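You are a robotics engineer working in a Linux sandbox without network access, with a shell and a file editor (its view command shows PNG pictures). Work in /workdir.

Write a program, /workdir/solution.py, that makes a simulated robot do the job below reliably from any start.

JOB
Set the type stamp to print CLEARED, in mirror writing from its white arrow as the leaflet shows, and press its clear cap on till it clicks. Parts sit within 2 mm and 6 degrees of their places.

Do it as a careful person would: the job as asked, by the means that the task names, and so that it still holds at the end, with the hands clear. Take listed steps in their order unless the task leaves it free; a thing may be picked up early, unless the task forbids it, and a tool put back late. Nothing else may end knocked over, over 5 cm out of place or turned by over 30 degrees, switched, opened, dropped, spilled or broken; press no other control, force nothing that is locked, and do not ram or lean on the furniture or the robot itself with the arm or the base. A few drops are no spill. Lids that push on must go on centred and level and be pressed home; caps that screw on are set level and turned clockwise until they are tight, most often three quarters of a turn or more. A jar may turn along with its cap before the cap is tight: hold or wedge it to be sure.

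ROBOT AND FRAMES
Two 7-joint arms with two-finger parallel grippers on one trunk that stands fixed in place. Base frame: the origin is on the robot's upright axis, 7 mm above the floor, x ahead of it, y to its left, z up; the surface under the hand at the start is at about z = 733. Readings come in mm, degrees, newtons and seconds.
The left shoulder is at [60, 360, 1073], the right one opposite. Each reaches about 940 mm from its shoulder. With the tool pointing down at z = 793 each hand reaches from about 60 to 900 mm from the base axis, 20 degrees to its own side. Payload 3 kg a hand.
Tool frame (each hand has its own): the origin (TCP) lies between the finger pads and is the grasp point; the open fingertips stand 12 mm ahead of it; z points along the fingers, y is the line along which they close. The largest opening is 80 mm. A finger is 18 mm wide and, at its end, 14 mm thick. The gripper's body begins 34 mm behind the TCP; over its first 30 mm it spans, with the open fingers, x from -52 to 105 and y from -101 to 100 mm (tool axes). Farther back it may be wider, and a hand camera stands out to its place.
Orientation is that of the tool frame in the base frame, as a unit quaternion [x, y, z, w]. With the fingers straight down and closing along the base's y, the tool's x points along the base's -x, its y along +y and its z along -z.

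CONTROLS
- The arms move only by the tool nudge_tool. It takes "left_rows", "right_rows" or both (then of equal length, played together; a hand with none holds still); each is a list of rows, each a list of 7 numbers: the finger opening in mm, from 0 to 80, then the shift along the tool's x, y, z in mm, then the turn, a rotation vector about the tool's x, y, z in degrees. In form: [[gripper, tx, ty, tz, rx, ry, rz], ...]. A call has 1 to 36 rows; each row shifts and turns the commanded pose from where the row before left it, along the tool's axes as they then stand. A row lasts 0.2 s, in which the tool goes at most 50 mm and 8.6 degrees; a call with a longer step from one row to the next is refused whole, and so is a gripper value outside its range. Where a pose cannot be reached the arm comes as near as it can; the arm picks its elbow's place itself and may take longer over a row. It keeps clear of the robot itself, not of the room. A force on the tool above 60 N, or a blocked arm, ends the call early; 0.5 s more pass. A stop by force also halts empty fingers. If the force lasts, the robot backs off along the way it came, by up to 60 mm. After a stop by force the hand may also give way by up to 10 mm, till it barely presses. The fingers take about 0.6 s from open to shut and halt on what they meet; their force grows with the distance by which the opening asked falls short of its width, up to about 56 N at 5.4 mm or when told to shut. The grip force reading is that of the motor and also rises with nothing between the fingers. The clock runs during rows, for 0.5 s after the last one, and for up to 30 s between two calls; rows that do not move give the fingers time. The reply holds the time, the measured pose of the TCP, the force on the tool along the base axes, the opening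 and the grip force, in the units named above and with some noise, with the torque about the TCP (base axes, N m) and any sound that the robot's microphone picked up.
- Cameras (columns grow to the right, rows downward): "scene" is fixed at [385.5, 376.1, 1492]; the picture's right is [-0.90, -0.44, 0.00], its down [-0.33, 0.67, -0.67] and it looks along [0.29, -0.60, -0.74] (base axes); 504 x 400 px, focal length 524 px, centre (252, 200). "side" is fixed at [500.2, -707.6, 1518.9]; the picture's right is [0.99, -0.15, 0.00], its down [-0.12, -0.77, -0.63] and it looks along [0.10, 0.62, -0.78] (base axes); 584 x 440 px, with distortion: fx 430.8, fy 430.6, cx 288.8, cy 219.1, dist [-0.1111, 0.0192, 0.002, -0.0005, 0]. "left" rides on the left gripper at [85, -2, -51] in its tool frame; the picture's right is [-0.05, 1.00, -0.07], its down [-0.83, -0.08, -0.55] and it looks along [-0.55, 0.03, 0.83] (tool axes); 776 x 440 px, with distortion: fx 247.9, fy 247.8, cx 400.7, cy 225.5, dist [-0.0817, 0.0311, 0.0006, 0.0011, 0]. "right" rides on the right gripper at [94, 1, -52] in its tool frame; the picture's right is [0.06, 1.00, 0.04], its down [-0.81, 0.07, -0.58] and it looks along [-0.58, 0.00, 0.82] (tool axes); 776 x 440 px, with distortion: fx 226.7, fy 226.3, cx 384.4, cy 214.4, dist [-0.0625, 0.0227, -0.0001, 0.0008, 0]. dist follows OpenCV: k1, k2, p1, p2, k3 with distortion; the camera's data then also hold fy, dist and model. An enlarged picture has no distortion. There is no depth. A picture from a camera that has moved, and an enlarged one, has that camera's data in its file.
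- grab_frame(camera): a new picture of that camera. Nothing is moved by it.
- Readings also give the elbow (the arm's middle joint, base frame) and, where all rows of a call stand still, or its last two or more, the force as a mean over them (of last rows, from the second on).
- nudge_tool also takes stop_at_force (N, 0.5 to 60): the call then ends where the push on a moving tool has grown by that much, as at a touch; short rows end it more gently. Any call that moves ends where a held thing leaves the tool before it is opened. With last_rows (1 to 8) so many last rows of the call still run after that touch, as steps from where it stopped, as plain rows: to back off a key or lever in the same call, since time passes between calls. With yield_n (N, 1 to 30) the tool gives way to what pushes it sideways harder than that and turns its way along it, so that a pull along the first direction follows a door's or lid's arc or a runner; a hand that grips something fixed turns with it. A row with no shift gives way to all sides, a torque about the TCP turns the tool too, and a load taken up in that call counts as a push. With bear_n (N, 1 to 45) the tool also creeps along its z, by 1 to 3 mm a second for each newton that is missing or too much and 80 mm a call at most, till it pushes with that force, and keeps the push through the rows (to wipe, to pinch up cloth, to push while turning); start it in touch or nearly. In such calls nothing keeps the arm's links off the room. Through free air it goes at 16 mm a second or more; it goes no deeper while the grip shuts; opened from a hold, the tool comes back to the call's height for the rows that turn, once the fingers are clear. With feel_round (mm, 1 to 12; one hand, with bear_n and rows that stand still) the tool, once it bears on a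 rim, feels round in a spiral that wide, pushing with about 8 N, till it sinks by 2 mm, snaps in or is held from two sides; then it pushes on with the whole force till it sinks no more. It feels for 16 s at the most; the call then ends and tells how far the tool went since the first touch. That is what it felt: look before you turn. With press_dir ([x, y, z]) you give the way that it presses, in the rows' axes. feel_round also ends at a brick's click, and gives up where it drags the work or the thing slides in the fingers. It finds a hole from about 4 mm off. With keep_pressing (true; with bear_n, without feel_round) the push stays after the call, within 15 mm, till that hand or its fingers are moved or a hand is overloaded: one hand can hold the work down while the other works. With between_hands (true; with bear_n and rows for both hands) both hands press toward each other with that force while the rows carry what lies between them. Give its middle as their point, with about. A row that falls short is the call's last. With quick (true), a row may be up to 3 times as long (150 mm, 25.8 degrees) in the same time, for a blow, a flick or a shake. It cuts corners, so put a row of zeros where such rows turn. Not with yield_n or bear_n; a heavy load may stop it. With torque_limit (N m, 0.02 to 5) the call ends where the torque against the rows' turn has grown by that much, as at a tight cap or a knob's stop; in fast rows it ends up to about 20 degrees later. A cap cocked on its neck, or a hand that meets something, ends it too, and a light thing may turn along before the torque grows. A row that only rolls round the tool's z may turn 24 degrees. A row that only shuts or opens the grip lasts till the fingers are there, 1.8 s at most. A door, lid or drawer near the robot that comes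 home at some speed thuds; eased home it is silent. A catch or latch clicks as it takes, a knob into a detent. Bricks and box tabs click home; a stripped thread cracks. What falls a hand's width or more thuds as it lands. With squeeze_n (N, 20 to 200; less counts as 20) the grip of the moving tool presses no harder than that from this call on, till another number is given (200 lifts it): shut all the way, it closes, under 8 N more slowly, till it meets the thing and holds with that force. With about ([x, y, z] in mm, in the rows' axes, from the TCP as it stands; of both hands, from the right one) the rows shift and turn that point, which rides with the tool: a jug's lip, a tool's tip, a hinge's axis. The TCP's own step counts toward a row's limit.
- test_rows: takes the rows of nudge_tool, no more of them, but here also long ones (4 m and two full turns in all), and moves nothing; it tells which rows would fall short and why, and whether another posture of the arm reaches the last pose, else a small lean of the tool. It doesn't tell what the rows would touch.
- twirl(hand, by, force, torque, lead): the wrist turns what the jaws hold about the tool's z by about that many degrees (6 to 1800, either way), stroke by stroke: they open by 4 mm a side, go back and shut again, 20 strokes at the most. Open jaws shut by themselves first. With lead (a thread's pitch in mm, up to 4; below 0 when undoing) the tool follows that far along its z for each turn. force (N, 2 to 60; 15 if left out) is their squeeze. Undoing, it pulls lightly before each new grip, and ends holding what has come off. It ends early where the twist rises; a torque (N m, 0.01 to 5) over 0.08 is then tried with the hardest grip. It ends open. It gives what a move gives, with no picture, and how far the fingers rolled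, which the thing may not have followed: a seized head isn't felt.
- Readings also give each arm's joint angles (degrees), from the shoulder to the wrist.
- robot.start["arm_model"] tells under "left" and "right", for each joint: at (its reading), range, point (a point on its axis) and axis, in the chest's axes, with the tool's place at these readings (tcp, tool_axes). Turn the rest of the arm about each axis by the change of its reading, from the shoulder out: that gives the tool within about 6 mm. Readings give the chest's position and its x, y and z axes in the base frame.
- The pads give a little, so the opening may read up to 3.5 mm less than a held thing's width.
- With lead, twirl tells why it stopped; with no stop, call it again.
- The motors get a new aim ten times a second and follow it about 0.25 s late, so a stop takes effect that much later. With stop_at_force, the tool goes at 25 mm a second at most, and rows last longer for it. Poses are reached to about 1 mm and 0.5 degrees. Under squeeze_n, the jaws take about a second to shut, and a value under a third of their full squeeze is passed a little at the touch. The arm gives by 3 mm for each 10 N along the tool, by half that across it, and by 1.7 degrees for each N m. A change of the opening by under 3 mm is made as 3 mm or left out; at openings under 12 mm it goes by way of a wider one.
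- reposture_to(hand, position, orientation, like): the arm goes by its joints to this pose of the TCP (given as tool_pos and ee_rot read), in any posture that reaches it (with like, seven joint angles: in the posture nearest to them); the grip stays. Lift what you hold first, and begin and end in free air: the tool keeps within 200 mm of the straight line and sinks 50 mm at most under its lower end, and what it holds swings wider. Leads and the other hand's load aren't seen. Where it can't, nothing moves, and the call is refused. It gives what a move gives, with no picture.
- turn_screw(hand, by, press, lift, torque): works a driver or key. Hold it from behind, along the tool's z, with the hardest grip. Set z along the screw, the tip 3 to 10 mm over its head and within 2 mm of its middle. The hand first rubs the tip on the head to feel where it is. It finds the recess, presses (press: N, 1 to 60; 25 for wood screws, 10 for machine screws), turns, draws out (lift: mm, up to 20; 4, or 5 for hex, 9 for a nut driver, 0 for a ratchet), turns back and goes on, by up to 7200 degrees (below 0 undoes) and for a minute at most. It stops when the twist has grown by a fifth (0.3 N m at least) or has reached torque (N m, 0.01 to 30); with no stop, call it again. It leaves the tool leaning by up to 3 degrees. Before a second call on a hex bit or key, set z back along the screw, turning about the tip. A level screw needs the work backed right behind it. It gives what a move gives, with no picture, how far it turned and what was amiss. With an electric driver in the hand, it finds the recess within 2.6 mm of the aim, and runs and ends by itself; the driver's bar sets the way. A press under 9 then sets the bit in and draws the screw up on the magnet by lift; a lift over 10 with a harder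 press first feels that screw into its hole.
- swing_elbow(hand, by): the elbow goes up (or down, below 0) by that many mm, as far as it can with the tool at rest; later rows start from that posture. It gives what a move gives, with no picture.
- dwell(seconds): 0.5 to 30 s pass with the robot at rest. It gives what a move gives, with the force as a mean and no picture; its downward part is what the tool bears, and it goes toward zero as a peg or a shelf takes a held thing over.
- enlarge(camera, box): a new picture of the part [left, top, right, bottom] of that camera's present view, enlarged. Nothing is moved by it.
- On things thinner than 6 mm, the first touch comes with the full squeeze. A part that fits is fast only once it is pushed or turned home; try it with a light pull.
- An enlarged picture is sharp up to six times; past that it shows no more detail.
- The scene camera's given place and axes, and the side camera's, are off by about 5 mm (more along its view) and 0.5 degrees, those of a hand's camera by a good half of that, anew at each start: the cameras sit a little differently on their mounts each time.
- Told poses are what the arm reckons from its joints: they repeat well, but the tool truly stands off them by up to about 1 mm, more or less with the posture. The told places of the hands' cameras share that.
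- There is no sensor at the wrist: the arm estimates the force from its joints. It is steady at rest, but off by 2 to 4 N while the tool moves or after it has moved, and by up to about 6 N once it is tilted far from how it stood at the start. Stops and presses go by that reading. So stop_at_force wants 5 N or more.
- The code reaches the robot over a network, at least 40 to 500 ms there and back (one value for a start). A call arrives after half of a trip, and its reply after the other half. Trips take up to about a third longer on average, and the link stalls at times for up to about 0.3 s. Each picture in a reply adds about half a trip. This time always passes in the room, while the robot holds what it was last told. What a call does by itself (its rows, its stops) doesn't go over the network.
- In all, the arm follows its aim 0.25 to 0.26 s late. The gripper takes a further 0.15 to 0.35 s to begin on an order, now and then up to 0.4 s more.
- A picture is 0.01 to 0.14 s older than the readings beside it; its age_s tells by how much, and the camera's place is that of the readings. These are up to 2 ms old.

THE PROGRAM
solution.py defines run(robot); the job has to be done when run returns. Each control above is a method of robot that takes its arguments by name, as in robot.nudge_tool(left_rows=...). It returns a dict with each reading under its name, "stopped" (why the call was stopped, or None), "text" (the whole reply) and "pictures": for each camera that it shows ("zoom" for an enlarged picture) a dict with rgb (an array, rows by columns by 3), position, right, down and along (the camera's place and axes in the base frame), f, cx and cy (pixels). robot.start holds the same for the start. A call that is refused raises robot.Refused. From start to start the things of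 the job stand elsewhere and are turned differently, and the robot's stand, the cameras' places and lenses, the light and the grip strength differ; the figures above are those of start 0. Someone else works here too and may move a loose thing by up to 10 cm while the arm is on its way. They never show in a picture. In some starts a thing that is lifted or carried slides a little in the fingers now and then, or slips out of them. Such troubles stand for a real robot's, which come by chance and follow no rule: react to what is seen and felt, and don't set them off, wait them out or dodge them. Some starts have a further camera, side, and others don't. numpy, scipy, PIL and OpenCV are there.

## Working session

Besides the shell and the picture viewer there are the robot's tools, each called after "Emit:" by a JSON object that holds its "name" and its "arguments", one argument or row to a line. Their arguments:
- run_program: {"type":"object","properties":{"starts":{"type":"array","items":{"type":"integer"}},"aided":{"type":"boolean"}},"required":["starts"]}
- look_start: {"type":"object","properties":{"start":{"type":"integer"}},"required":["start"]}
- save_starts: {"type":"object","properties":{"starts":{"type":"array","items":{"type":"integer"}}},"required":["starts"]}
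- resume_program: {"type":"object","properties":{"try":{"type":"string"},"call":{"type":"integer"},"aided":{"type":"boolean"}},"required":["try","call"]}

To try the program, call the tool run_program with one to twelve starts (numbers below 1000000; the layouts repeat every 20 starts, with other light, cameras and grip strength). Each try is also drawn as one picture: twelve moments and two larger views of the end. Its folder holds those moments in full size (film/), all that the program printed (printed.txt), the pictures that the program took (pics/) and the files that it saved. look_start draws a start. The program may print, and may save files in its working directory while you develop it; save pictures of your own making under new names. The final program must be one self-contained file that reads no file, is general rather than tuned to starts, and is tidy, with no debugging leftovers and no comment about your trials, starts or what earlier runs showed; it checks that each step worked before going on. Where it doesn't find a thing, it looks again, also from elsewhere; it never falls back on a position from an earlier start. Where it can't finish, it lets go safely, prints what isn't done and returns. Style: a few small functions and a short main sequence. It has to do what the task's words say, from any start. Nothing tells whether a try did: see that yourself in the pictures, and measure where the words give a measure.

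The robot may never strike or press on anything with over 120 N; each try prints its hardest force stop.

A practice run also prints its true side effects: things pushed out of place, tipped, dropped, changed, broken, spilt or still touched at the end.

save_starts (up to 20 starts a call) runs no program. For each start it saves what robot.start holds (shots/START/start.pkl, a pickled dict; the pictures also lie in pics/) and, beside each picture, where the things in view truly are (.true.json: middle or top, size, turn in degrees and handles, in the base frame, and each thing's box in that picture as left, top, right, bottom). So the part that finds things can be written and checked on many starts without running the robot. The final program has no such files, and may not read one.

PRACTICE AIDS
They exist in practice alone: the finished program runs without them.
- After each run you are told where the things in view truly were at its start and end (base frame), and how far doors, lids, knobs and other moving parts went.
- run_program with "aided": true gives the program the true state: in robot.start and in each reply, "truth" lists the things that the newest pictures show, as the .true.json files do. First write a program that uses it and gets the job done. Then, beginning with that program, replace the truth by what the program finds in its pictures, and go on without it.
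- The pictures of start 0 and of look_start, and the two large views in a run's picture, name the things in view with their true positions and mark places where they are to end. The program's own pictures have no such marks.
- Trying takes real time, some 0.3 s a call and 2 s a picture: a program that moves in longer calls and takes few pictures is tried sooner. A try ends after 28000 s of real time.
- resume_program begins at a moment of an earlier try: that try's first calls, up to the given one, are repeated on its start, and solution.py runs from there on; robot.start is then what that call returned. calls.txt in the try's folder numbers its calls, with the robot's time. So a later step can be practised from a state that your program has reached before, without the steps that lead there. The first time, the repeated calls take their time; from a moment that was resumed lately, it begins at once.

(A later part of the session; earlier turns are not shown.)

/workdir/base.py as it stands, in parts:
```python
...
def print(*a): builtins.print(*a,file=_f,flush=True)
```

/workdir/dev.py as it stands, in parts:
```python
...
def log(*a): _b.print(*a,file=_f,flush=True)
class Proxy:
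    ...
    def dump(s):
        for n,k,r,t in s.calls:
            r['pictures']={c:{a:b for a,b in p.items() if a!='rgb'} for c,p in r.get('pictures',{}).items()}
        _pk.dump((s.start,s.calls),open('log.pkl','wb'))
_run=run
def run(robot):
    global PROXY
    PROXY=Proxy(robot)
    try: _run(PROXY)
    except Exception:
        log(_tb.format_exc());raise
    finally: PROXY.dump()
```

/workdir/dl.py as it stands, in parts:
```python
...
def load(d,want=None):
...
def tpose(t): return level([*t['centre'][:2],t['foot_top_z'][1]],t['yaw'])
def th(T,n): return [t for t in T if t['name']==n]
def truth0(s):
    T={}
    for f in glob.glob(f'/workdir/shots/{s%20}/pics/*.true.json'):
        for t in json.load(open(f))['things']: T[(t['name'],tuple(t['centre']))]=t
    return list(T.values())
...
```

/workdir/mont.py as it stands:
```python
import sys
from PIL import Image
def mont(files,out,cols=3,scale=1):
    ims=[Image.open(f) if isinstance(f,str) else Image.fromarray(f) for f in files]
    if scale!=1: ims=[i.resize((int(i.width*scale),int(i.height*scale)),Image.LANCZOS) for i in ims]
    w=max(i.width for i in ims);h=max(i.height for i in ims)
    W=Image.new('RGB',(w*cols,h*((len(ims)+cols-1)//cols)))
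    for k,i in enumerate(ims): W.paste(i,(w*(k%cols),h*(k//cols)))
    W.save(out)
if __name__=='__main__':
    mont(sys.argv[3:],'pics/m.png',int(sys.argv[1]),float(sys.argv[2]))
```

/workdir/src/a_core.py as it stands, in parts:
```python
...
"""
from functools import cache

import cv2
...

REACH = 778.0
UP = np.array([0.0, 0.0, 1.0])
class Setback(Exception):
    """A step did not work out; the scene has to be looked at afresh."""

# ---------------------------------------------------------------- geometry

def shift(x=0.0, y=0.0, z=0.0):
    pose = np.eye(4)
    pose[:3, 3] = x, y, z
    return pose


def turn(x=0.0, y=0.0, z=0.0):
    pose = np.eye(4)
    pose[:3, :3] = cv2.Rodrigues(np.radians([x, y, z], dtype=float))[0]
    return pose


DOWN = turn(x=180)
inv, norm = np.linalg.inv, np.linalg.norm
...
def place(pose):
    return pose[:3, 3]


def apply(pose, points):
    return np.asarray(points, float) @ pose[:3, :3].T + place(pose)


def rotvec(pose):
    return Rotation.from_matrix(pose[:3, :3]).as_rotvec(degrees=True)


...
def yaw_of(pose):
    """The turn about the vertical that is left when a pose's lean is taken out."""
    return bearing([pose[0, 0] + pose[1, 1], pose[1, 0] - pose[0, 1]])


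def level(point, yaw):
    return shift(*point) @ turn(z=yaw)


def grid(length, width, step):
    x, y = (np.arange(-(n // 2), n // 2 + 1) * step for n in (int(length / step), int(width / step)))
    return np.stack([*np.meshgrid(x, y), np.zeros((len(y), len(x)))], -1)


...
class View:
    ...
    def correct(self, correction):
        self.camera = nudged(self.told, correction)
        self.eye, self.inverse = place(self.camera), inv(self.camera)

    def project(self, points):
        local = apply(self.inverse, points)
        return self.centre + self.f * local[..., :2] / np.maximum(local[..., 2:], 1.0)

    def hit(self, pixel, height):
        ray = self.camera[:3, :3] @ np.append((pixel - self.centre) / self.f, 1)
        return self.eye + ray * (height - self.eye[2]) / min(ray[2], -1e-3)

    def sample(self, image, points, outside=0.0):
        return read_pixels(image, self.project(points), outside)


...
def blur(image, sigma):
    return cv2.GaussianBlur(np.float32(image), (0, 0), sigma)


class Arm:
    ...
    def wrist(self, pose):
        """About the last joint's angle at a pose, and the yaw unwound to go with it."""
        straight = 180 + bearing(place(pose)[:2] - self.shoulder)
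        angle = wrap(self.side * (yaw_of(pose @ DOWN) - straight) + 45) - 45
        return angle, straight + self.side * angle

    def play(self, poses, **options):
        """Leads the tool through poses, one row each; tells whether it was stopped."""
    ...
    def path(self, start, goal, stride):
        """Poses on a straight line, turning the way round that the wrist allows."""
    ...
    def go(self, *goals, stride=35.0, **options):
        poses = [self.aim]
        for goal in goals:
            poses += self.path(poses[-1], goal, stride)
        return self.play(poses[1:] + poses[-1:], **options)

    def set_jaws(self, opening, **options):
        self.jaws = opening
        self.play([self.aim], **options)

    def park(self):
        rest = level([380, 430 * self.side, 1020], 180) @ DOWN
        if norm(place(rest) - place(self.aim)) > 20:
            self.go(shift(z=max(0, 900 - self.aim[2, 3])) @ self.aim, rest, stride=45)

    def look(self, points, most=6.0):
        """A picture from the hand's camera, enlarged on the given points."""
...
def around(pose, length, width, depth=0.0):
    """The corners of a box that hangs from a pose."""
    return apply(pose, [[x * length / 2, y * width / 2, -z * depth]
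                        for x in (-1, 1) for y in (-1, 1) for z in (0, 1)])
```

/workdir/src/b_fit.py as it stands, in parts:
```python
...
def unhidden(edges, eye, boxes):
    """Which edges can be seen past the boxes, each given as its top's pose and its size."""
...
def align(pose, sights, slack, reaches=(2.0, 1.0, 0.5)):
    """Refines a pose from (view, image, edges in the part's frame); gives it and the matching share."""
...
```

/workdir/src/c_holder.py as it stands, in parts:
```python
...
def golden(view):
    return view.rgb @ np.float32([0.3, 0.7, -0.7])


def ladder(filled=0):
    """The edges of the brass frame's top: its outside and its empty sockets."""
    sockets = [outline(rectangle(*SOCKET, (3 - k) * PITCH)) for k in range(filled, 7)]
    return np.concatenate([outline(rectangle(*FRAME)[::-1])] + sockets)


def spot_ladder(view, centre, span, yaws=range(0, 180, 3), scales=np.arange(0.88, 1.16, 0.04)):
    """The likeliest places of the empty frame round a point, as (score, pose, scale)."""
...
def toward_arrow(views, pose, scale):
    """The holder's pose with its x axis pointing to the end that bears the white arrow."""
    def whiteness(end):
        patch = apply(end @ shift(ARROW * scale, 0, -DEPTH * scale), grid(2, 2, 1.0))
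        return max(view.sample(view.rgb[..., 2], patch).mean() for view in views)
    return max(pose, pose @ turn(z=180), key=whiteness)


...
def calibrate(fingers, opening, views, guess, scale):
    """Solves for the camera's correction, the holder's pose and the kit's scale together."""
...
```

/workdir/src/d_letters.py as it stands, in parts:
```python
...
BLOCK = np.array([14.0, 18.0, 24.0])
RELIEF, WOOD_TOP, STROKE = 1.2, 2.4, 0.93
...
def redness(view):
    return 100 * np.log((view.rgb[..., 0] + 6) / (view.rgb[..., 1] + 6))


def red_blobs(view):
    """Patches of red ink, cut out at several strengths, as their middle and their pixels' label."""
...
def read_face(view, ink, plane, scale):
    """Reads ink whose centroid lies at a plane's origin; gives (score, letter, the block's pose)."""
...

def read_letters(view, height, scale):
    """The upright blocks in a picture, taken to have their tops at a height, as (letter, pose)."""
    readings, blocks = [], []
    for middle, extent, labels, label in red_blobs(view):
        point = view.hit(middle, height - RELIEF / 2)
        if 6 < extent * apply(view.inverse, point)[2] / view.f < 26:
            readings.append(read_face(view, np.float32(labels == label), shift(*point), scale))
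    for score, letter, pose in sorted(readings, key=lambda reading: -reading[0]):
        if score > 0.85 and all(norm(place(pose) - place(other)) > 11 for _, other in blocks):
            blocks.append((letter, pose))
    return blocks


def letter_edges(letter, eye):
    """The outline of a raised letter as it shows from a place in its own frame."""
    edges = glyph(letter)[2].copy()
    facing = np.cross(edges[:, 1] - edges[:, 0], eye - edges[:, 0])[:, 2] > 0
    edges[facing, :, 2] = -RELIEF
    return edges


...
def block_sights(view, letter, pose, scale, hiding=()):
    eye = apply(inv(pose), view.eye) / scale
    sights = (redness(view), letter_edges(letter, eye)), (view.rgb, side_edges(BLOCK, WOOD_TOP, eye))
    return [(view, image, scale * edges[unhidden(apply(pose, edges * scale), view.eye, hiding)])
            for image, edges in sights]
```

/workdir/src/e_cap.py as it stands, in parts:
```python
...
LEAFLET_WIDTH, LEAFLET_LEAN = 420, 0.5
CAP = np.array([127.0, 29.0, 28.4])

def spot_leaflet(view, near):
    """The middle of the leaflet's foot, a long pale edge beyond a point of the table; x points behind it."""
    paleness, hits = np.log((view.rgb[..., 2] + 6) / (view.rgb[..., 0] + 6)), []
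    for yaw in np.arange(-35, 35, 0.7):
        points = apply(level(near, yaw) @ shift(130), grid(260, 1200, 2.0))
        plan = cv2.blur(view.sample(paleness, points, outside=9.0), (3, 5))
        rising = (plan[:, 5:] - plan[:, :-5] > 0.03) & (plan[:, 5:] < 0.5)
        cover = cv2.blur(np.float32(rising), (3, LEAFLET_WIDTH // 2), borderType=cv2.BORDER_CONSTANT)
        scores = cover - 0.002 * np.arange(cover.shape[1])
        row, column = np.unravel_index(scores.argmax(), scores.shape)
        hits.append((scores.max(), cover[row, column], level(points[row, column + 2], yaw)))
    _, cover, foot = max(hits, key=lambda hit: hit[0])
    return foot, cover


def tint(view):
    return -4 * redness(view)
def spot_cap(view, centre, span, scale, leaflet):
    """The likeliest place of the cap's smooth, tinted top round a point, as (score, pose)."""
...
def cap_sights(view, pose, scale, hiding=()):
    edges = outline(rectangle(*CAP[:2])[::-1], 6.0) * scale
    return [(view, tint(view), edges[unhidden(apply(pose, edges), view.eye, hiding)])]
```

```bash
cd /workdir && python3 - <<'EOF'
s=open('src/e_cap.py').read()
s=s.replace("[127.0, 29.0, 28.4]","[126.4, 28.8, 28.4]")
s=s.replace("""    _, cover, foot = max(hits, key=lambda hit: hit[0])
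    return foot, cover
""","""    _, cover, foot = max(hits, key=lambda hit: hit[0])
    if cover < 0.7:
        raise Setback("the leaflet was not found")
    return foot
""")
open('src/e_cap.py','w').write(s)
s=open('src/d_letters.py').read()
i=s.index('def read_letters');j=s.index('def letter_edges')
s=s[:i]+'''def read_letters(views, height, scale):
    """The upright blocks in some pictures, taken to have their tops at a height."""
    readings, blocks = [], []
    for view in views:
        for middle, extent, labels, label in red_blobs(view):
            plane = shift(*view.hit(middle, height - RELIEF / 2))
            if 6 < extent * apply(view.inverse, place(plane))[2] / view.f < 26 and view.shows(around(plane, 17, 17)):
                readings.append(read_face(view, np.float32(labels == label), plane, scale))
    for score, letter, pose in sorted(readings, key=lambda reading: -reading[0]):
        if score > 0.85 and all(distance(pose, other.pose) > 11 for other in blocks):
            blocks.append(Part(letter, pose, BLOCK * scale))
    return blocks


'''+s[j:]
open('src/d_letters.py','w').write(s)
s=open('src/a_core.py').read()
s=s.replace('''    def sample(self, image''','''    def shows(self, points):
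        pixels = self.project(points)
        return ((pixels > 0) & (pixels < self.rgb.shape[1::-1])).all()

    def sample(self, image''')
s=s.replace('''def rotvec(pose):''','''def distance(pose, other):
    return norm(place(pose)[:2] - place(other)[:2])


def rotvec(pose):''')
s=s.replace('''

# ---------------------------------------------------------------- geometry''','''

@dataclass(eq=False)
class Part:
    name: str
    pose: np.ndarray
    size: np.ndarray


# ---------------------------------------------------------------- geometry''')
s=s.replace("from functools import cache\n","from dataclasses import dataclass\nfrom functools import cache\nfrom itertools import product\n")
s=s.replace("REACH = 778.0",'WORD = "CLEARED"\nREACH = 778.0')
open('src/a_core.py','w').write(s)
EOF
cat > src/f_bench.py <<'EOF'


# ---------------------------------------------------------------- keeping track of the work

TRAY_FLOOR, CRUISE = 4.0, 88.0
HAND = np.array([[x, side * y, -34] for x, y in ((-52, 30), (-32, 102), (32, 102), (110, 20)) for side in (-1, 1)])


class Bench:
    """The arms and all that has been seen. Seats 0 to 6 are the sockets, seat 7 is the cap's."""

    def __init__(self, robot):
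        self.arms = [Arm(robot, "right"), Arm(robot, "left")]
        self.arm = self.arms[1]
        self.holder = self.leaflet = self.load = self.grip = None
        self.scale, self.filled, self.loose, self.haunts = 1.0, 0, [], []

    @property
    def table(self):
        return self.holder[2, 3] - HOLDER[2] * self.scale

    def seat(self, k):
        x, height = ((3 - k) * PITCH, BLOCK[2]) if k < len(WORD) else (0, CAP[2])
        return shift(x * self.scale, 0, (height - DEPTH) * self.scale)

    def beside_holder(self, behind, left):
        return level([*place(self.holder)[:2], self.table], yaw_of(self.leaflet)) @ shift(behind, left)

    def intrusion(self, tool):
        """How far the hand and its load reach into the room that the leaflet needs."""
        points = np.concatenate([HAND, around(self.grip, *self.load.size)]) if self.load else HAND
        x, y, z = apply(inv(self.leaflet) @ tool, points).T
        return max(0, np.minimum(x - LEAFLET_LEAN * z + 8, 3 * (LEAFLET_WIDTH / 2 + 35 - abs(y))).max())

    def allows(self, arm, tool):
        return (norm(place(tool)[:2] - arm.shoulder) < REACH and -200 < arm.wrist(tool)[0] < 110
                and not self.intrusion(tool))

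    def use(self, arm):
        if arm is not self.arm:
            self.arm.park()
        self.arm = arm

    def travel(self, arm, goal):
        """Takes a hand to a pose in free air, over the parts and round the leaflet."""
        self.use(arm)
        start = shift(z=max(0, self.table + CRUISE - arm.aim[2, 3])) @ arm.aim
        way = [shift(*-self.leaflet[:3, 0] * self.intrusion(pose)) @ pose
               for pose in arm.path(start, goal, 25 if self.load else 40)]
        if arm.go(*arm.path(arm.aim, start, 12 if self.load else 30), start, *way, stride=48):
            raise Setback("the hand was stopped on its way")

    def hover(self, target, height, yaw=180, ahead=60, tilt=0, arm=None):
        """Brings a camera over a pose, or as near as it can safely get; gives the arm."""
        def remoteness(arm):
            return norm(place(target)[:2] - arm.shoulder) - (arm is self.arm) * (np.inf if self.load else 100)
        arm = arm or (self.arm if self.load else min(self.arms, key=remoteness))
        tool = level([*place(target)[:2], self.table + height], yaw) @ shift(-ahead) @ DOWN @ turn(y=tilt)
        while (way := norm(place(tool)[:2] - arm.shoulder)) > 750 - 5 * max(tilt, 0) or self.intrusion(shift(15) @ tool):
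            tool[:2, 3] += (arm.shoulder - tool[:2, 3]) * 5 / way
        self.travel(arm, tool)
        return arm

    def obstacles(self):
        """The hand and its load, as boxes that hide things from its camera."""
        upright, half = self.arm.tool @ DOWN, self.arm.opening / 2
        boxes = [(upright @ shift(z=70), (70, 200, 40))]
        for side in (-1, 1):
            boxes += [(upright @ shift(0, side * (half + 7), 34), (19, 17, 46)),
                      (upright @ shift(0, side * (half + 20), 34), (22, 30, 28))]
        if self.load and self.load.name != "cap":
            boxes.append((self.arm.tool @ self.grip, self.load.size + 1))
        return boxes


def take_bearings(bench, arm):
    """Finds the holder and the leaflet, and calibrates one hand's camera on the holder."""
    bench.use(arm)
    arm.jaws = 80.0
    for x, y in ((600, 120), (620, 0), (520, 250), (480, 0)):
        arm.go(level([x, y * arm.side, 1060], 180) @ DOWN)
        overview = arm.look(around(shift(x + 100, 0, 750), 500, 800))
        score, guess, scale = spot_ladder(overview, [x + 60, 0, 768], 560)[0]
        if score > 0.55:
            break
    else:
        raise Setback("the holder was not found")
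    if bench.holder is None or distance(bench.holder, guess) > 15:
        bench.holder, bench.scale = guess, scale
    bench.leaflet = spot_leaflet(overview, [*place(guess)[:2], bench.table])
    bench.hover(bench.beside_holder(-230, 0), CRUISE, ahead=0, arm=arm)
    fingers, views = arm.look(around(arm.tool, 50, 150)), []
    for stance in ((140, 180, 60, 0), (110, 130, 20, 0), (130, 180, 90, 20), (110, 230, 20, 0), (120, 180, 20, -15)):
        views.append(bench.hover(bench.holder, *stance, arm=arm).look(around(bench.holder, 180, 70)))
    arm.correction, bench.holder, bench.scale = calibrate(fingers, arm.opening, views, bench.holder, bench.scale)
    overview.correct(arm.correction)
    bench.leaflet = spot_leaflet(overview, [*place(guess)[:2], bench.table])


def match_holder(bench, view, pose):
    """Fits the frame, and the letters already in it, to a picture."""
    scale, hiding = bench.scale, bench.obstacles()
    blocks = [(pose @ bench.seat(k), BLOCK * scale + 1) for k in range(bench.filled)]
    letters = [apply(bench.seat(k), block_sights(view, WORD[k], top, scale, hiding)[0][2][::3])
               for k, (top, _) in enumerate(blocks)]
    frame = ladder(bench.filled) * scale
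    sights = [(view, golden(view), frame[unhidden(apply(pose, frame), view.eye, hiding + blocks)]),
              (view, redness(view), np.concatenate(letters + [frame[:0]]))]
    return align(pose, sights, [3, 3, 0, 0, 0, 2], (3, 1.5, 0.7))


def track_holder(bench):
    """Measures the holder from where the hand is; tells whether it is still about there."""
    pose, share = match_holder(bench, bench.arm.look(around(bench.holder, 140, 50)), bench.holder)
    log('   holder', '%.2f' % share, place(inv(bench.holder) @ pose), '%.2f' % yaw_of(inv(bench.holder) @ pose))  #DEV
    if share > 0.55:
        bench.holder = pose
    return share > 0.55


def find_holder(bench):
    """Looks for the holder afresh: by its letters, or while it is empty by its frame."""
    for yaw, height in ((180, 200), (140, 170), (220, 170), (180, 280)):
        view = bench.hover(bench.holder, height, yaw).look(around(bench.beside_holder(0, 0), 330, 330))
        if bench.filled:
            blocks = read_letters([view], (bench.holder @ bench.seat(0))[2, 3], bench.scale)
            guesses = [block.pose @ turn(z=yaw) @ inv(bench.seat(k)) for block in blocks
                       for k in range(bench.filled) if WORD[k] == block.name for yaw in (-3, 0, 3)]
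        else:
            _, pose, _ = spot_ladder(view, place(bench.holder), 260, range(0, 180, 2), [bench.scale])[0]
            guesses = [toward_arrow([view], pose, bench.scale)]
        pose, share = max((match_holder(bench, view, pose) for pose in guesses + [bench.holder]), key=lambda m: m[1])
        log('   refind', '%.2f' % share, place(pose), yaw_of(pose))  #DEV
        if share > 0.55:
            bench.holder = pose
            return
    raise Setback("the holder was not found")


def search(bench, name):
    """Looks for a loose part where parts were seen before, and then all round the holder."""
    side = -1 if name == "cap" else 1
    round_holder = [bench.beside_holder(behind, side * left) for behind in (0, -170) for left in (190, 0, 380, -190)]
    for spot in bench.haunts + round_holder:
        spot = level([*place(spot)[:2], bench.table + TRAY_FLOOR], 0)
        arm = bench.hover(spot, 190)
        found = find_cap(bench, arm, spot) if name == "cap" else find_blocks(bench, arm, spot)
        log('   search', name, place(spot), ''.join(part.name for part in found))  #DEV
        bench.loose = found + [part for part in bench.loose if distance(part.pose, spot) > 140
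                               and all(distance(part.pose, other.pose) > 12 for other in found)]
        if any(part.name == name for part in found):
            return
    raise Setback("it was not found")


def find_blocks(bench, arm, spot):
    tops = spot @ shift(z=BLOCK[2] * bench.scale)
    views = [arm.look(around(tops @ shift(x, y), 175, 175)) for x, y in product((-70, 70), repeat=2)]
    return [block for block in read_letters(views, tops[2, 3], bench.scale)
            if (inv(bench.leaflet) @ block.pose)[0, 3] < -10
            and (abs(place(inv(bench.holder) @ block.pose)[:2]) > HOLDER[:2] / 2 + 5).any()]


def find_cap(bench, arm, spot):
    top = spot @ shift(z=CAP[2] * bench.scale)
    score, pose = spot_cap(arm.look(around(top, 300, 360)), place(top), 300, bench.scale, bench.leaflet)
    views = [bench.hover(pose, 130, yaw, 40).look(around(pose, 180, 90)) for yaw in (145, 215) if score > 0.45]
    sights = [sight for view in views for sight in cap_sights(view, pose, bench.scale)]
    pose, share = align(pose, sights, [4, 4, 2, 0.5, 2, 3], (5, 3, 1.5, 0.7))
    log('   cap', '%.2f %.2f' % (score, share), place(pose), rotvec(pose))  #DEV
    return [Part("cap", pose, CAP * bench.scale)] if share > 0.6 else []
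EOF
cat > src/g_plan.py <<'EOF'


# ---------------------------------------------------------------- choosing grips

FINGER, GAP = (18, 14), 2.2


def grip_width(part, grip):
    return abs(grip[1, :3]) @ part.size


def finger_room(part, grip, others):
    """How far the open fingers stay from the other parts; a grip is a part's pose in the tool's frame."""
    middle = grip_width(part, grip) / 2 + GAP + FINGER[1] / 2
    tips = np.concatenate([apply(part.pose @ inv(grip) @ shift(y=y), grid(*FINGER, 1.0)) for y in (-middle, middle)])
    gaps = [norm(np.maximum(abs(apply(inv(other.pose), tips)[..., :2]) - other.size[:2] / 2, 0), axis=-1).min()
            for other in others if distance(other.pose, part.pose) > 10]
    return min(gaps + [4.0])


def seating_grips(part):
    """Grips across the holder. The fingers keep a little to the side of the empty sockets."""
    spot = shift(z=-3) if part.name == "cap" else shift(-1.5, 0, 1)
    return [inv(spot @ turn(z=yaw) @ DOWN) for yaw in (180, 0)]


def carrying_grips(part):
    yaws, offsets, z = ((0, 180), (0, -12, 12, -25, 25), -3) if part.name == "cap" else ((0, 90, 180, 270), (0, -3, 3, -6, 6), 1)
    return [inv(turn(z=yaw) @ shift(x, 0, z) @ DOWN) for yaw, x in product(yaws, offsets)]


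def ways_to_seat(bench, part, others):
    """The ways to take a part straight to the next seat, as (cost, arm, grip, seat), the best first."""
    ways = []
    for arm, grip, yaw in product(bench.arms, seating_grips(part), (0, 180) if part.name == "cap" else (0,)):
        seat = bench.seat(bench.filled) @ turn(z=yaw)
        tools = part.pose @ inv(grip), bench.holder @ seat @ inv(grip)
        if all(bench.allows(arm, tool) for tool in tools) and (room := finger_room(part, grip, others)) > 1.5:
            stretch = max(norm(place(tool)[:2] - arm.shoulder) for tool in tools)
            ways.append((max(stretch - 740, 0) / 10 + grip[0, 0] + (arm is not bench.arm) - room, arm, grip, seat))
    return sorted(ways, key=lambda way: way[0])


def free_spots(bench):
    """Places in front of the kit where the table is seen to be bare."""
    front = bench.beside_holder(-170, 0)
    view = bench.hover(front, 200).look(around(front, 300, 460))
    spots = [bench.beside_holder(-ahead, left) for ahead in (170, 220) for left in (0, 70, -70, 140, -140)]

    def clutter(spot):
        plan = np.log(view.sample(view.rgb, apply(spot, grid(130, 130, 2.0))) + 10)
        return abs(blur(plan, 1) - blur(plan, 3)).max()
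    log('   clutter', np.array([clutter(spot) for spot in spots]))  #DEV
    return sorted((spot for spot in spots if all(distance(spot, part.pose) > 70 for part in bench.loose)),
                  key=lambda spot: max(clutter(spot), 0.08))


def way_round(bench, part):
    """An arm, a grip and a place on the table from which the part can then go straight to its seat."""
    holds = [(finger_room(part, grip, bench.loose) - abs(grip[0, 3]) / 4, arm, grip)
             for arm, grip in product(bench.arms, carrying_grips(part))
             if bench.allows(arm, part.pose @ inv(grip)) and finger_room(part, grip, bench.loose) > 0.3]
    for spot, (_, arm, grip) in product(free_spots(bench), sorted(holds, key=lambda hold: -hold[0])):
        for swing in sorted(range(-180, 180, 20), key=abs):
            rest = level(place(spot) + UP * part.size[2], yaw_of(part.pose) + swing)
            if bench.allows(arm, rest @ inv(grip)) and all(
                    ways_to_seat(bench, Part(part.name, rest @ turn(z=error), part.size), []) for error in (-15, 0, 15)):
                return arm, grip, rest
    raise Setback("neither hand can get at it")
EOF
cat > src/h_moves.py <<'EOF'


# ---------------------------------------------------------------- handling parts

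TOUCH, SQUEEZE = 7.0, 40.0


def match_part(bench, part, pose, views, slack, hiding=()):
    """Fits a part to pictures; the slack is along and about the tool's axes."""
    frame = bench.arm.tool.copy()
    frame[:3, 3] = place(pose)
    own, sights = inv(frame) @ pose, []
    for view in views:
        sights += (cap_sights(view, pose, bench.scale, hiding) if part.name == "cap"
                   else block_sights(view, part.name, pose, bench.scale, hiding))
    frame, share = align(frame, [(view, image, apply(own, edges)) for view, image, edges in sights], slack, (3, 1.5, 0.7))
    return frame @ own, share


def measure(bench, part, views):
    """Measures a part that stands on the table or in a tray."""
    matches = []
    for floor in (0, TRAY_FLOOR):
        pose = part.pose.copy()
        pose[:3, 3] = views[0].hit(views[0].project(place(pose)), bench.table + floor + part.size[2])
        slack = [3, 3, 1, 0.3, 2, 3] if part.name == "cap" else [3, 3, 0, 0, 0, 5]
        matches.append(match_part(bench, part, pose, views, slack))
    pose, share = max(matches, key=lambda match: match[1])
    log('   measure', '%.2f %.2f' % (matches[0][1], matches[1][1]), place(inv(part.pose) @ pose), rotvec(inv(part.pose) @ pose), 'true', verr(part.name, pose))  #DEV
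    if share < 0.6:
        raise Setback("it is no longer where it was seen")
    part.pose = pose


def pick(bench, arm, part, grip):
    """Looks at a part from close by, and grips it."""
    bench.use(arm)
    arm.jaws = grip_width(part, grip) + (14 if part.name == "cap" else 2 * GAP)
    bench.travel(arm, shift(z=70) @ part.pose @ inv(grip))
    views = [arm.look(around(part.pose, *part.size + (60, 60, 0)))]
    if part.name != "cap":
        seen = read_letters(views, part.pose[2, 3], bench.scale)
        part.pose = next((block.pose for block in seen if block.name == part.name and distance(block.pose, part.pose) < 8
                          and abs(yaw_of(inv(block.pose) @ part.pose)) < 20), None)
        if part.pose is None:
            raise Setback("it is no longer where it was seen")
    measure(bench, part, views)
    arm.go(shift(z=20) @ part.pose @ inv(grip), stride=15)
    measure(bench, part, views + [arm.look(around(part.pose, *part.size + (25, 25, 0)))])
    if arm.go(arm.allowing_for_lag(part.pose @ inv(grip)), stride=2.5, stop_at_force=TOUCH):
        raise Setback("the fingers met something")
    arm.set_jaws(0, squeeze_n=SQUEEZE)
    if abs(arm.opening + 1 - grip_width(part, grip)) > 2.5:
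        arm.set_jaws(max(arm.opening, grip_width(part, grip)) + 2 * GAP)
        raise Setback("the fingers did not get it")
    bench.load, bench.grip = part, grip.copy()
    bench.grip[[0, 2], 3] = (inv(arm.tool) @ part.pose)[[0, 2], 3]
    bench.loose.remove(part)
    check_grip(bench, resting=True)


def check_grip(bench, resting=False):
    """Measures how the load sits in the fingers.

    One picture hardly tells a slide along the tool from one across it: in the air the slide
    is taken to be downward, while for a part that rests on something the height is known.
    """
    arm, part = bench.arm, bench.load
    pose = arm.tool @ bench.grip
    view = arm.look(around(pose, *part.size + (16, 16, 6)))
    if part.name == "cap":
        slack, slides = [3, 0.5, 0.2 if resting else 2, 0.2, 3, 1], [shift(), shift(5), shift(-5), shift(z=5), turn(y=6), turn(y=-6)]
    elif resting:
        slack, slides = [3, 0.3, 0, 0.1, 0.1, 0.3], [shift(), shift(4), shift(-4)]
    else:
        slack, slides = [0, 0.3, 3, 0.1, 2, 0.3], [shift(), shift(z=3), shift(z=6), shift(z=-3)]
    for slide in slides:
        found, share = match_part(bench, part, arm.tool @ slide @ bench.grip, [view], slack, bench.obstacles()[:5])
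        log('   grip', int(resting), '%.2f' % share, place(inv(arm.tool) @ found) - place(bench.grip), rotvec(inv(arm.tool) @ found @ inv(bench.grip)), 'true', verr(part.name, found))  #DEV
        if share > 0.6:
            bench.grip = inv(arm.tool) @ found
            return
    raise Setback("it does not sit well in the fingers")


def let_go(bench):
    arm, bench.load = bench.arm, None
    arm.set_jaws(arm.opening + 7)
    arm.go(shift(z=60) @ arm.aim, stride=12)


def put_down(bench, rest):
    arm, part = bench.arm, bench.load
    bench.travel(arm, shift(z=60) @ rest @ inv(bench.grip))
    with suppress(Setback):
        check_grip(bench)
    if not arm.go(shift(z=8) @ rest @ inv(bench.grip), stride=4, stop_at_force=TOUCH):
        arm.go(shift(z=-6) @ rest @ inv(bench.grip), stride=1.5, stop_at_force=TOUCH)
    let_go(bench)
    part.pose = rest
    bench.loose.append(part)


def lower_into(bench, seat):
    """Lowers the load into its seat; where it meets the rim, looks how far off it is and tries again."""
    arm, depth = bench.arm, DEPTH * bench.scale

    def above(height, along=0.0):
        return bench.holder @ shift(along, 0, height) @ seat @ inv(bench.grip)

    bench.travel(arm, above(45))
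    if not track_holder(bench):
        find_holder(bench)
        return False
    check_grip(bench)
    for along in (0, 0, 0, 0.8, -0.8, 1.6, -1.6):
        arm.go(above(max(depth + 5, (inv(above(0)) @ arm.aim)[2, 3] * -1), along))
        if not arm.go(above(depth + 2, along), stride=3, stop_at_force=TOUCH):
            if not track_holder(bench):
                return False
            check_grip(bench)
            arm.go(*[arm.allowing_for_lag(above(height, along)) for height in (depth + 1.5, -4)],
                   stride=1.2, stop_at_force=TOUCH)
        height = (inv(bench.holder @ seat) @ arm.tool @ bench.grip)[2, 3]
        log('  lowered', along, place(inv(bench.holder @ seat) @ arm.tool @ bench.grip), rotvec(inv(bench.holder @ seat) @ arm.tool @ bench.grip), arm.reading[arm.name + '_ft_force'], (arm.reading['stopped'] or '')[:60])  #DEV
        if height < 0.45 * depth:
            return True
        if height < depth + 5:
            bench.grip = shift(z=height - depth) @ bench.grip
        track_holder(bench)
        check_grip(bench, resting=True)
        arm.go(shift(z=4) @ arm.aim)
    raise Setback("it does not go into its seat")


def seated_height(bench, part, seat):
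    """How far above its seat a part is seen to stand, or None if it is not there."""
    pose = bench.holder @ seat
    view = bench.arm.look(around(pose, *part.size + (25, 25, 0)))
    hiding = [(bench.holder @ shift(z=(BLOCK[2] - DEPTH - WOOD_TOP) * bench.scale), HOLDER)]
    found, share = max((match_part(bench, part, shift(z=z) @ pose, [view], [0.1, 0.5, 3, 0, 0, 1], hiding)
                        for z in (0, 4, 8)), key=lambda match: match[1])
    log('  seated', part.name, '%.2f' % share, place(inv(pose) @ found), 'true', verr(part.name, pose))  #DEV
    return found[2, 3] - pose[2, 3] if share > 0.6 else None


def bring(bench, name):
    """Takes a part to the next seat, by way of the table if need be, and sees that it stands there."""
    if not any(part.name == name for part in bench.loose):
        search(bench, name)
    parts = [part for part in bench.loose if part.name == name]
    part = min(parts, key=lambda part: min([way[0] for way in ways_to_seat(bench, part, bench.loose)] + [99]))
    bench.haunts = [part.pose]
    if not ways_to_seat(bench, part, bench.loose):
        arm, grip, rest = way_round(bench, part)
        log(' relay', name, arm.name, place(rest), yaw_of(rest)); EVENTS.append('relay ' + name)  #DEV
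        pick(bench, arm, part, grip)
        put_down(bench, rest)
    _, arm, grip, seat = ways_to_seat(bench, part, bench.loose)[0]
    log(' direct', name, arm.name, grip[0, 0], 'call', len(PROXY.calls))  #DEV
    pick(bench, arm, part, grip)
    for _ in range(3):
        if bench.allows(arm, bench.holder @ seat @ inv(grip)) and lower_into(bench, seat):
            let_go(bench)
            return part, seat
    raise Setback("the holder has moved")


def set_letter(bench, letter):
    part, seat = bring(bench, letter)
    if not track_holder(bench):
        find_holder(bench)
    height = seated_height(bench, part, seat)
    if height is None or height > 1.5:
        raise Setback("it is not in its socket")
    bench.filled += 1


def put_cap_on(bench):
    bench.haunts = []
    part, seat = bring(bench, "cap")
    track_holder(bench)
    seated_height(bench, part, seat)
    arm = bench.arm
    arm.set_jaws(0)
    top = bench.holder @ seat @ inv(bench.grip)
    top = level(place(bench.holder @ seat), yaw_of(top @ DOWN)) @ DOWN
    arm.go(shift(z=26) @ top, stride=10)
    arm.go(shift(z=8) @ top, stride=1.2, stop_at_force=TOUCH)
    log('touch', place(inv(top) @ arm.tool), arm.reading['text'])  #DEV
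    for force in (10, 20, 32, 45):
        arm.play([arm.aim] * 10, bear_n=force)
        log('press', force, place(inv(top) @ arm.tool), arm.reading['text'])  #DEV
    arm.go(shift(z=70) @ top, stride=12)
    arm.set_jaws(50)
    track_holder(bench)
    seated_height(bench, part, seat)


def recover(bench):
    """Frees the hand after a setback and forgets what may have moved."""
    bench.haunts.append(bench.arm.tool)
    bench.loose = []
    bench.arm.play([bench.arm.aim] * 5)
    if bench.load and bench.arm.opening > 8:
        yaw = yaw_of(turn(z=180) @ DOWN @ bench.grip)
        put_down(bench, level(place(free_spots(bench)[0]) + UP * bench.load.size[2], yaw))
    bench.load = None


def achieve(bench, task, step, *arguments):
    for _ in range(4):
        try:
            return step(bench, *arguments)
        except Setback as setback:
            trouble = f"{task}: {setback}"
            log('SETBACK', trouble, 'call', len(PROXY.calls)); EVENTS.append(f'{trouble} @{len(PROXY.calls)}')  #DEV
        recover(bench)
    raise Setback(trouble)


def run(robot):
    bench = Bench(robot)
    try:
        for arm in bench.arms:
            achieve(bench, "finding the kit", take_bearings, arm)
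        for letter in WORD:
            achieve(bench, f"setting {letter}", set_letter, letter)
        achieve(bench, "putting the cap on", put_cap_on)
    except Setback as setback:
        print(f"Not done: {setback}.")
    bench.arm.park()
EOF
sed -i 's/^from dataclasses/from contextlib import suppress\nfrom dataclasses/' src/a_core.py
python3 - <<'EOF'
s=open('dev.py').read()
s=s.replace("_run=run","""EVENTS=[]
def _tp(t): return level([*t['centre'][:2],t['foot_top_z'][1]],t['yaw'])
def verr(name,pose):
    n='stamp cap' if name=='cap' else f'letter {name.lower()} block'
    T=[t for t in PROXY.truth or [] if t['name']==n]
    if not T: return ''
    t=min(T,key=lambda t:distance(_tp(t),pose));d=inv(pose)@_tp(t)
    return f"{place(d).round(1)} {yaw_of(d):.0f} t{t['tilt']}"
_run=run""").replace("    finally: PROXY.dump()","    finally:\n        PROXY.dump();print('; '.join(EVENTS))")
open('dev.py','w').write(s)
EOF
cat > build.sh <<'EOF'
#!/bin/bash
# build.sh [final]
cd /workdir
if [ "$1" = final ]; then cat src/*.py | grep -v '#DEV' > solution.py; else cat src/*.py dev.py > solution.py; fi
python3 -m py_compile solution.py && wc -l solution.py
EOF
chmod +x build.sh; ./build.sh; python3 --version
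```

```text
1082 solution.py
Python 3.13.15
```

```bash
cd /workdir && wc -l src/*.py dev.py && grep -n "allowing_for_lag" src/*.py && tail -20 dev.py
```

```text
  216 src/a_core.py
   94 src/b_fit.py
   95 src/c_holder.py
  118 src/d_letters.py
   48 src/e_cap.py
  171 src/f_bench.py
   69 src/g_plan.py
  232 src/h_moves.py
   39 dev.py
 1082 total
src/h_moves.py:50:    if arm.go(arm.allowing_for_lag(part.pose @ inv(grip)), stride=2.5, stop_at_force=TOUCH):
src/h_moves.py:122:            arm.go(*[arm.allowing_for_lag(above(height, along)) for height in (depth + 1.5, -4)],
        for n,k,r,t in s.calls:
            r['pictures']={c:{a:b for a,b in p.items() if a!='rgb'} for c,p in r.get('pictures',{}).items()}
        _pk.dump((s.start,s.calls),open('log.pkl','wb'))
EVENTS=[]
def _tp(t): return level([*t['centre'][:2],t['foot_top_z'][1]],t['yaw'])
def verr(name,pose):
    n='stamp cap' if name=='cap' else f'letter {name.lower()} block'
    T=[t for t in PROXY.truth or [] if t['name']==n]
    if not T: return ''
    t=min(T,key=lambda t:distance(_tp(t),pose));d=inv(pose)@_tp(t)
    return f"{place(d).round(1)} {yaw_of(d):.0f} t{t['tilt']}"
_run=run
def run(robot):
    global PROXY
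    PROXY=Proxy(robot)
    try: _run(PROXY)
    except Exception:
        log(_tb.format_exc());raise
    finally:
        PROXY.dump();print('; '.join(EVENTS))
```

```bash
cd /workdir && python3 - <<'EOF'
s=open('src/a_core.py').read()
s=s.replace('''    def set_jaws(self''','''    def allowing_for_lag(self, goal):
        """A goal moved by as much as the tool now stands off its aim."""
        return goal @ inv(self.tool) @ self.aim

    def set_jaws(self''')
open('src/a_core.py','w').write(s)
EOF
./build.sh
cat > t8.py <<'EOF'
exec(open('/workdir/dl.py').read())
import types,time
def free_spots(b): return [b.beside_holder(-a,l) for a in (170,220) for l in (0,70,-70,140,-140)]
for s in range(20):
    T=truth0(s);b=Bench(types.SimpleNamespace(start=pickle.load(open(f'shots/{s}/start.pkl','rb'))))
    h=th(T,'stamp holder')[0];b.holder=tpose(h);b.scale=h['size'][0]/152;t=th(T,'type stamp leaflet')
    b.leaflet=level([*t[0]['centre'][:2],b.table],t[0]['yaw']+90)@shift(-96) if t else level([*h['centre'][:2],b.table],20)@shift(130)
    b.loose=[Part(t['name'][7].upper(),tpose(t),BLOCK*b.scale) for t in T if t['name'].startswith('letter')]+[Part('cap',tpose(th(T,'stamp cap')[0]),CAP*b.scale)]
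    out=[];t0=time.time()
    for n in [*WORD,'cap']:
        p=min([p for p in b.loose if p.name==n],key=lambda p:min([w[0] for w in ways_to_seat(b,p,b.loose)]+[99]));o=n+':'
        if not ways_to_seat(b,p,b.loose):
            try: a,g,p.pose=way_round(b,p);o+=a.name[0]+'>';b.arm=a
            except Setback: out.append(o+'FAIL');b.filled+=1;continue
        _,a,g,_=ways_to_seat(b,p,b.loose)[0];b.arm=a;out.append(o+a.name[0]+('B' if g[0,0]>0 else ''));b.loose.remove(p);b.filled+=1
    print(s,' '.join(out),'%.1fs'%(time.time()-t0))
EOF
python3 t8.py
```

```text
1086 solution.py
0 C:r L:r E:rB A:r R:r E:l D:l cap:r 0.0s
1 C:l L:r>r E:r A:r R:r E:lB D:l cap:r 0.0s
2 C:r>r L:l>rB E:l>r A:l R:l E:l D:l cap:r 0.1s
3 C:l>l L:l E:l A:l R:lB E:l>r D:l>rB cap:r 0.0s
4 C:l L:l E:l A:l>l R:lB E:l>l D:l cap:r>lB 0.0s
5 C:r>r L:l E:l A:r R:r E:l>r D:r cap:rB 0.1s
6 C:r L:l>r E:r A:r R:r E:r D:r cap:r 0.0s
7 C:l L:l E:r A:l R:l E:lB D:l>l cap:r 0.0s
8 C:l L:l E:l A:l R:l E:l D:l>l cap:r 0.0s
9 C:l L:lB E:l A:r R:r>r E:l>r D:FAIL cap:r>r 1.3s
10 C:l L:l E:l A:l R:l E:lB D:lB cap:r 0.0s
11 C:l>l L:l E:l A:l>l R:l E:l D:l cap:r 0.1s
12 C:l L:l E:l A:l R:l>l E:l D:l cap:r 0.0s
13 C:l>l L:l>l E:l A:l R:l E:l D:l>r cap:r 0.0s
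14 C:l L:l E:l A:r>r R:r E:r D:rB cap:r 0.0s
15 C:l L:l E:l A:l R:l>l E:l D:l cap:r 0.0s
16 C:FAIL L:l E:l A:lB R:l E:l>l D:l cap:r 0.0s
17 C:FAIL L:l>l E:FAIL A:r R:l E:FAIL D:l>r cap:r 0.0s
18 C:l L:l E:l A:l R:l E:lB D:l cap:r 0.0s
19 C:r L:r E:l A:l>l R:FAIL E:l>l D:FAIL cap:r 0.0s
```

Emit:
{"name": "run_program", "arguments": {
  "starts": [0,1],
  "aided": true
}}

```text
start 0: the program ran to its end; ended at 548 s after 424 calls; force stops 0; side effects: none; picture: runs/009_start0/film.png
truly, at the start (base frame, mm): stamp holder middle [625.0, -169.0, 747.0], turned -52.0 degrees; letter c block middle [577.0, 9.0, 749.0], turned 25.0 degrees; letter l block middle [628.0, 7.0, 749.0], turned -6.0 degrees; letter e block middle [631.0, 64.0, 749.0], turned -95.0 degrees; letter a block middle [658.0, 0.0, 749.0], turned -22.0 degrees; letter r block middle [597.0, 35.0, 749.0], turned 57.0 degrees; letter e block middle [702.0, 97.0, 749.0], turned 8.0 degrees; letter d block middle [599.0, 87.0, 749.0], turned 178.0 degrees; stamp cap middle [571.0, -408.0, 751.0], turned -72.0 degrees; cap tray middle [595.0, -407.0, 738.0], turned -68.0 degrees; type stamp leaflet middle [828.0, -319.0, 866.0], turned -96.0 degrees; letter p block middle [648.0, 89.0, 749.0], turned -102.0 degrees; type tray middle [636.0, 43.0, 739.0], turned -105.0 degrees; letter b block middle [683.0, 30.0, 749.0], turned -108.0 degrees
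truly, at the end (base frame, mm): stamp holder middle [628.0, -168.0, 747.0], turned -52.0 degrees; letter c block middle [657.0, -207.0, 764.0], turned -52.0 degrees; letter l block middle [647.0, -194.0, 764.0], turned -52.0 degrees; letter e block middle [637.0, -182.0, 764.0], turned -53.0 degrees; letter a block middle [627.0, -169.0, 764.0], turned -53.0 degrees; letter r block middle [617.0, -156.0, 764.0], turned -53.0 degrees; letter e block middle [608.0, -143.0, 764.0], turned -53.0 degrees; letter d block middle [598.0, -130.0, 764.0], turned -53.0 degrees; stamp cap middle [628.0, -168.0, 766.0], turned 127.0 degrees; cap tray middle [595.0, -407.0, 738.0], turned -68.0 degrees
putting the cap on: it does not go into its seat @336

start 1: the program ran to its end; ended at 377 s after 261 calls; force stops 0; side effects: none; picture: runs/009_start1/film.png
truly, at the start (base frame, mm): stamp holder middle [612.0, -21.0, 755.0], turned 53.0 degrees; letter c block middle [657.0, 158.0, 756.0], turned 143.0 degrees; letter l block middle [615.0, 184.0, 756.0], turned -43.0 degrees; letter e block middle [557.0, 198.0, 756.0], turned 99.0 degrees; letter a block middle [604.0, 149.0, 756.0], turned 143.0 degrees; letter r block middle [564.0, 127.0, 756.0], turned 38.0 degrees; letter e block middle [640.0, 246.0, 756.0], turned 99.0 degrees; letter d block middle [525.0, 223.0, 756.0], turned -39.0 degrees; stamp cap middle [616.0, -181.0, 758.0], turned 87.0 degrees; cap tray middle [609.0, -191.0, 746.0], turned -83.0 degrees; letter p block middle [599.0, 242.0, 756.0], turned -82.0 degrees; type stamp leaflet middle [868.0, -70.0, 873.0], turned -99.0 degrees; type tray middle [603.0, 192.0, 746.0], turned -85.0 degrees; letter b block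 middle [654.0, 196.0, 756.0], turned -88.0 degrees
truly, at the end (base frame, mm): stamp holder middle [613.0, -21.0, 755.0], turned 53.0 degrees; letter c block middle [643.0, 18.0, 772.0], turned 53.0 degrees; letter l block middle [632.0, 5.0, 772.0], turned 53.0 degrees; letter e block middle [592.0, -48.0, 772.0], turned 53.0 degrees; letter a block middle [613.0, -22.0, 772.0], turned 53.0 degrees; letter r block middle [603.0, -34.0, 772.0], turned 53.0 degrees; letter e block middle [623.0, -8.0, 772.0], turned 53.0 degrees; letter d block middle [583.0, -61.0, 772.0], turned 52.0 degrees; stamp cap middle [613.0, -21.0, 774.0], turned 53.0 degrees; letter p block middle [599.0, 242.0, 756.0], turned -82.0 degrees; type tray middle [603.0, 192.0, 746.0], turned -85.0 degrees; cap tray middle [609.0, -191.0, 746.0], turned -83.0 degrees; letter b block middle [654.0, 196.0, 756.0], turned -88.0 degrees
relay L
```

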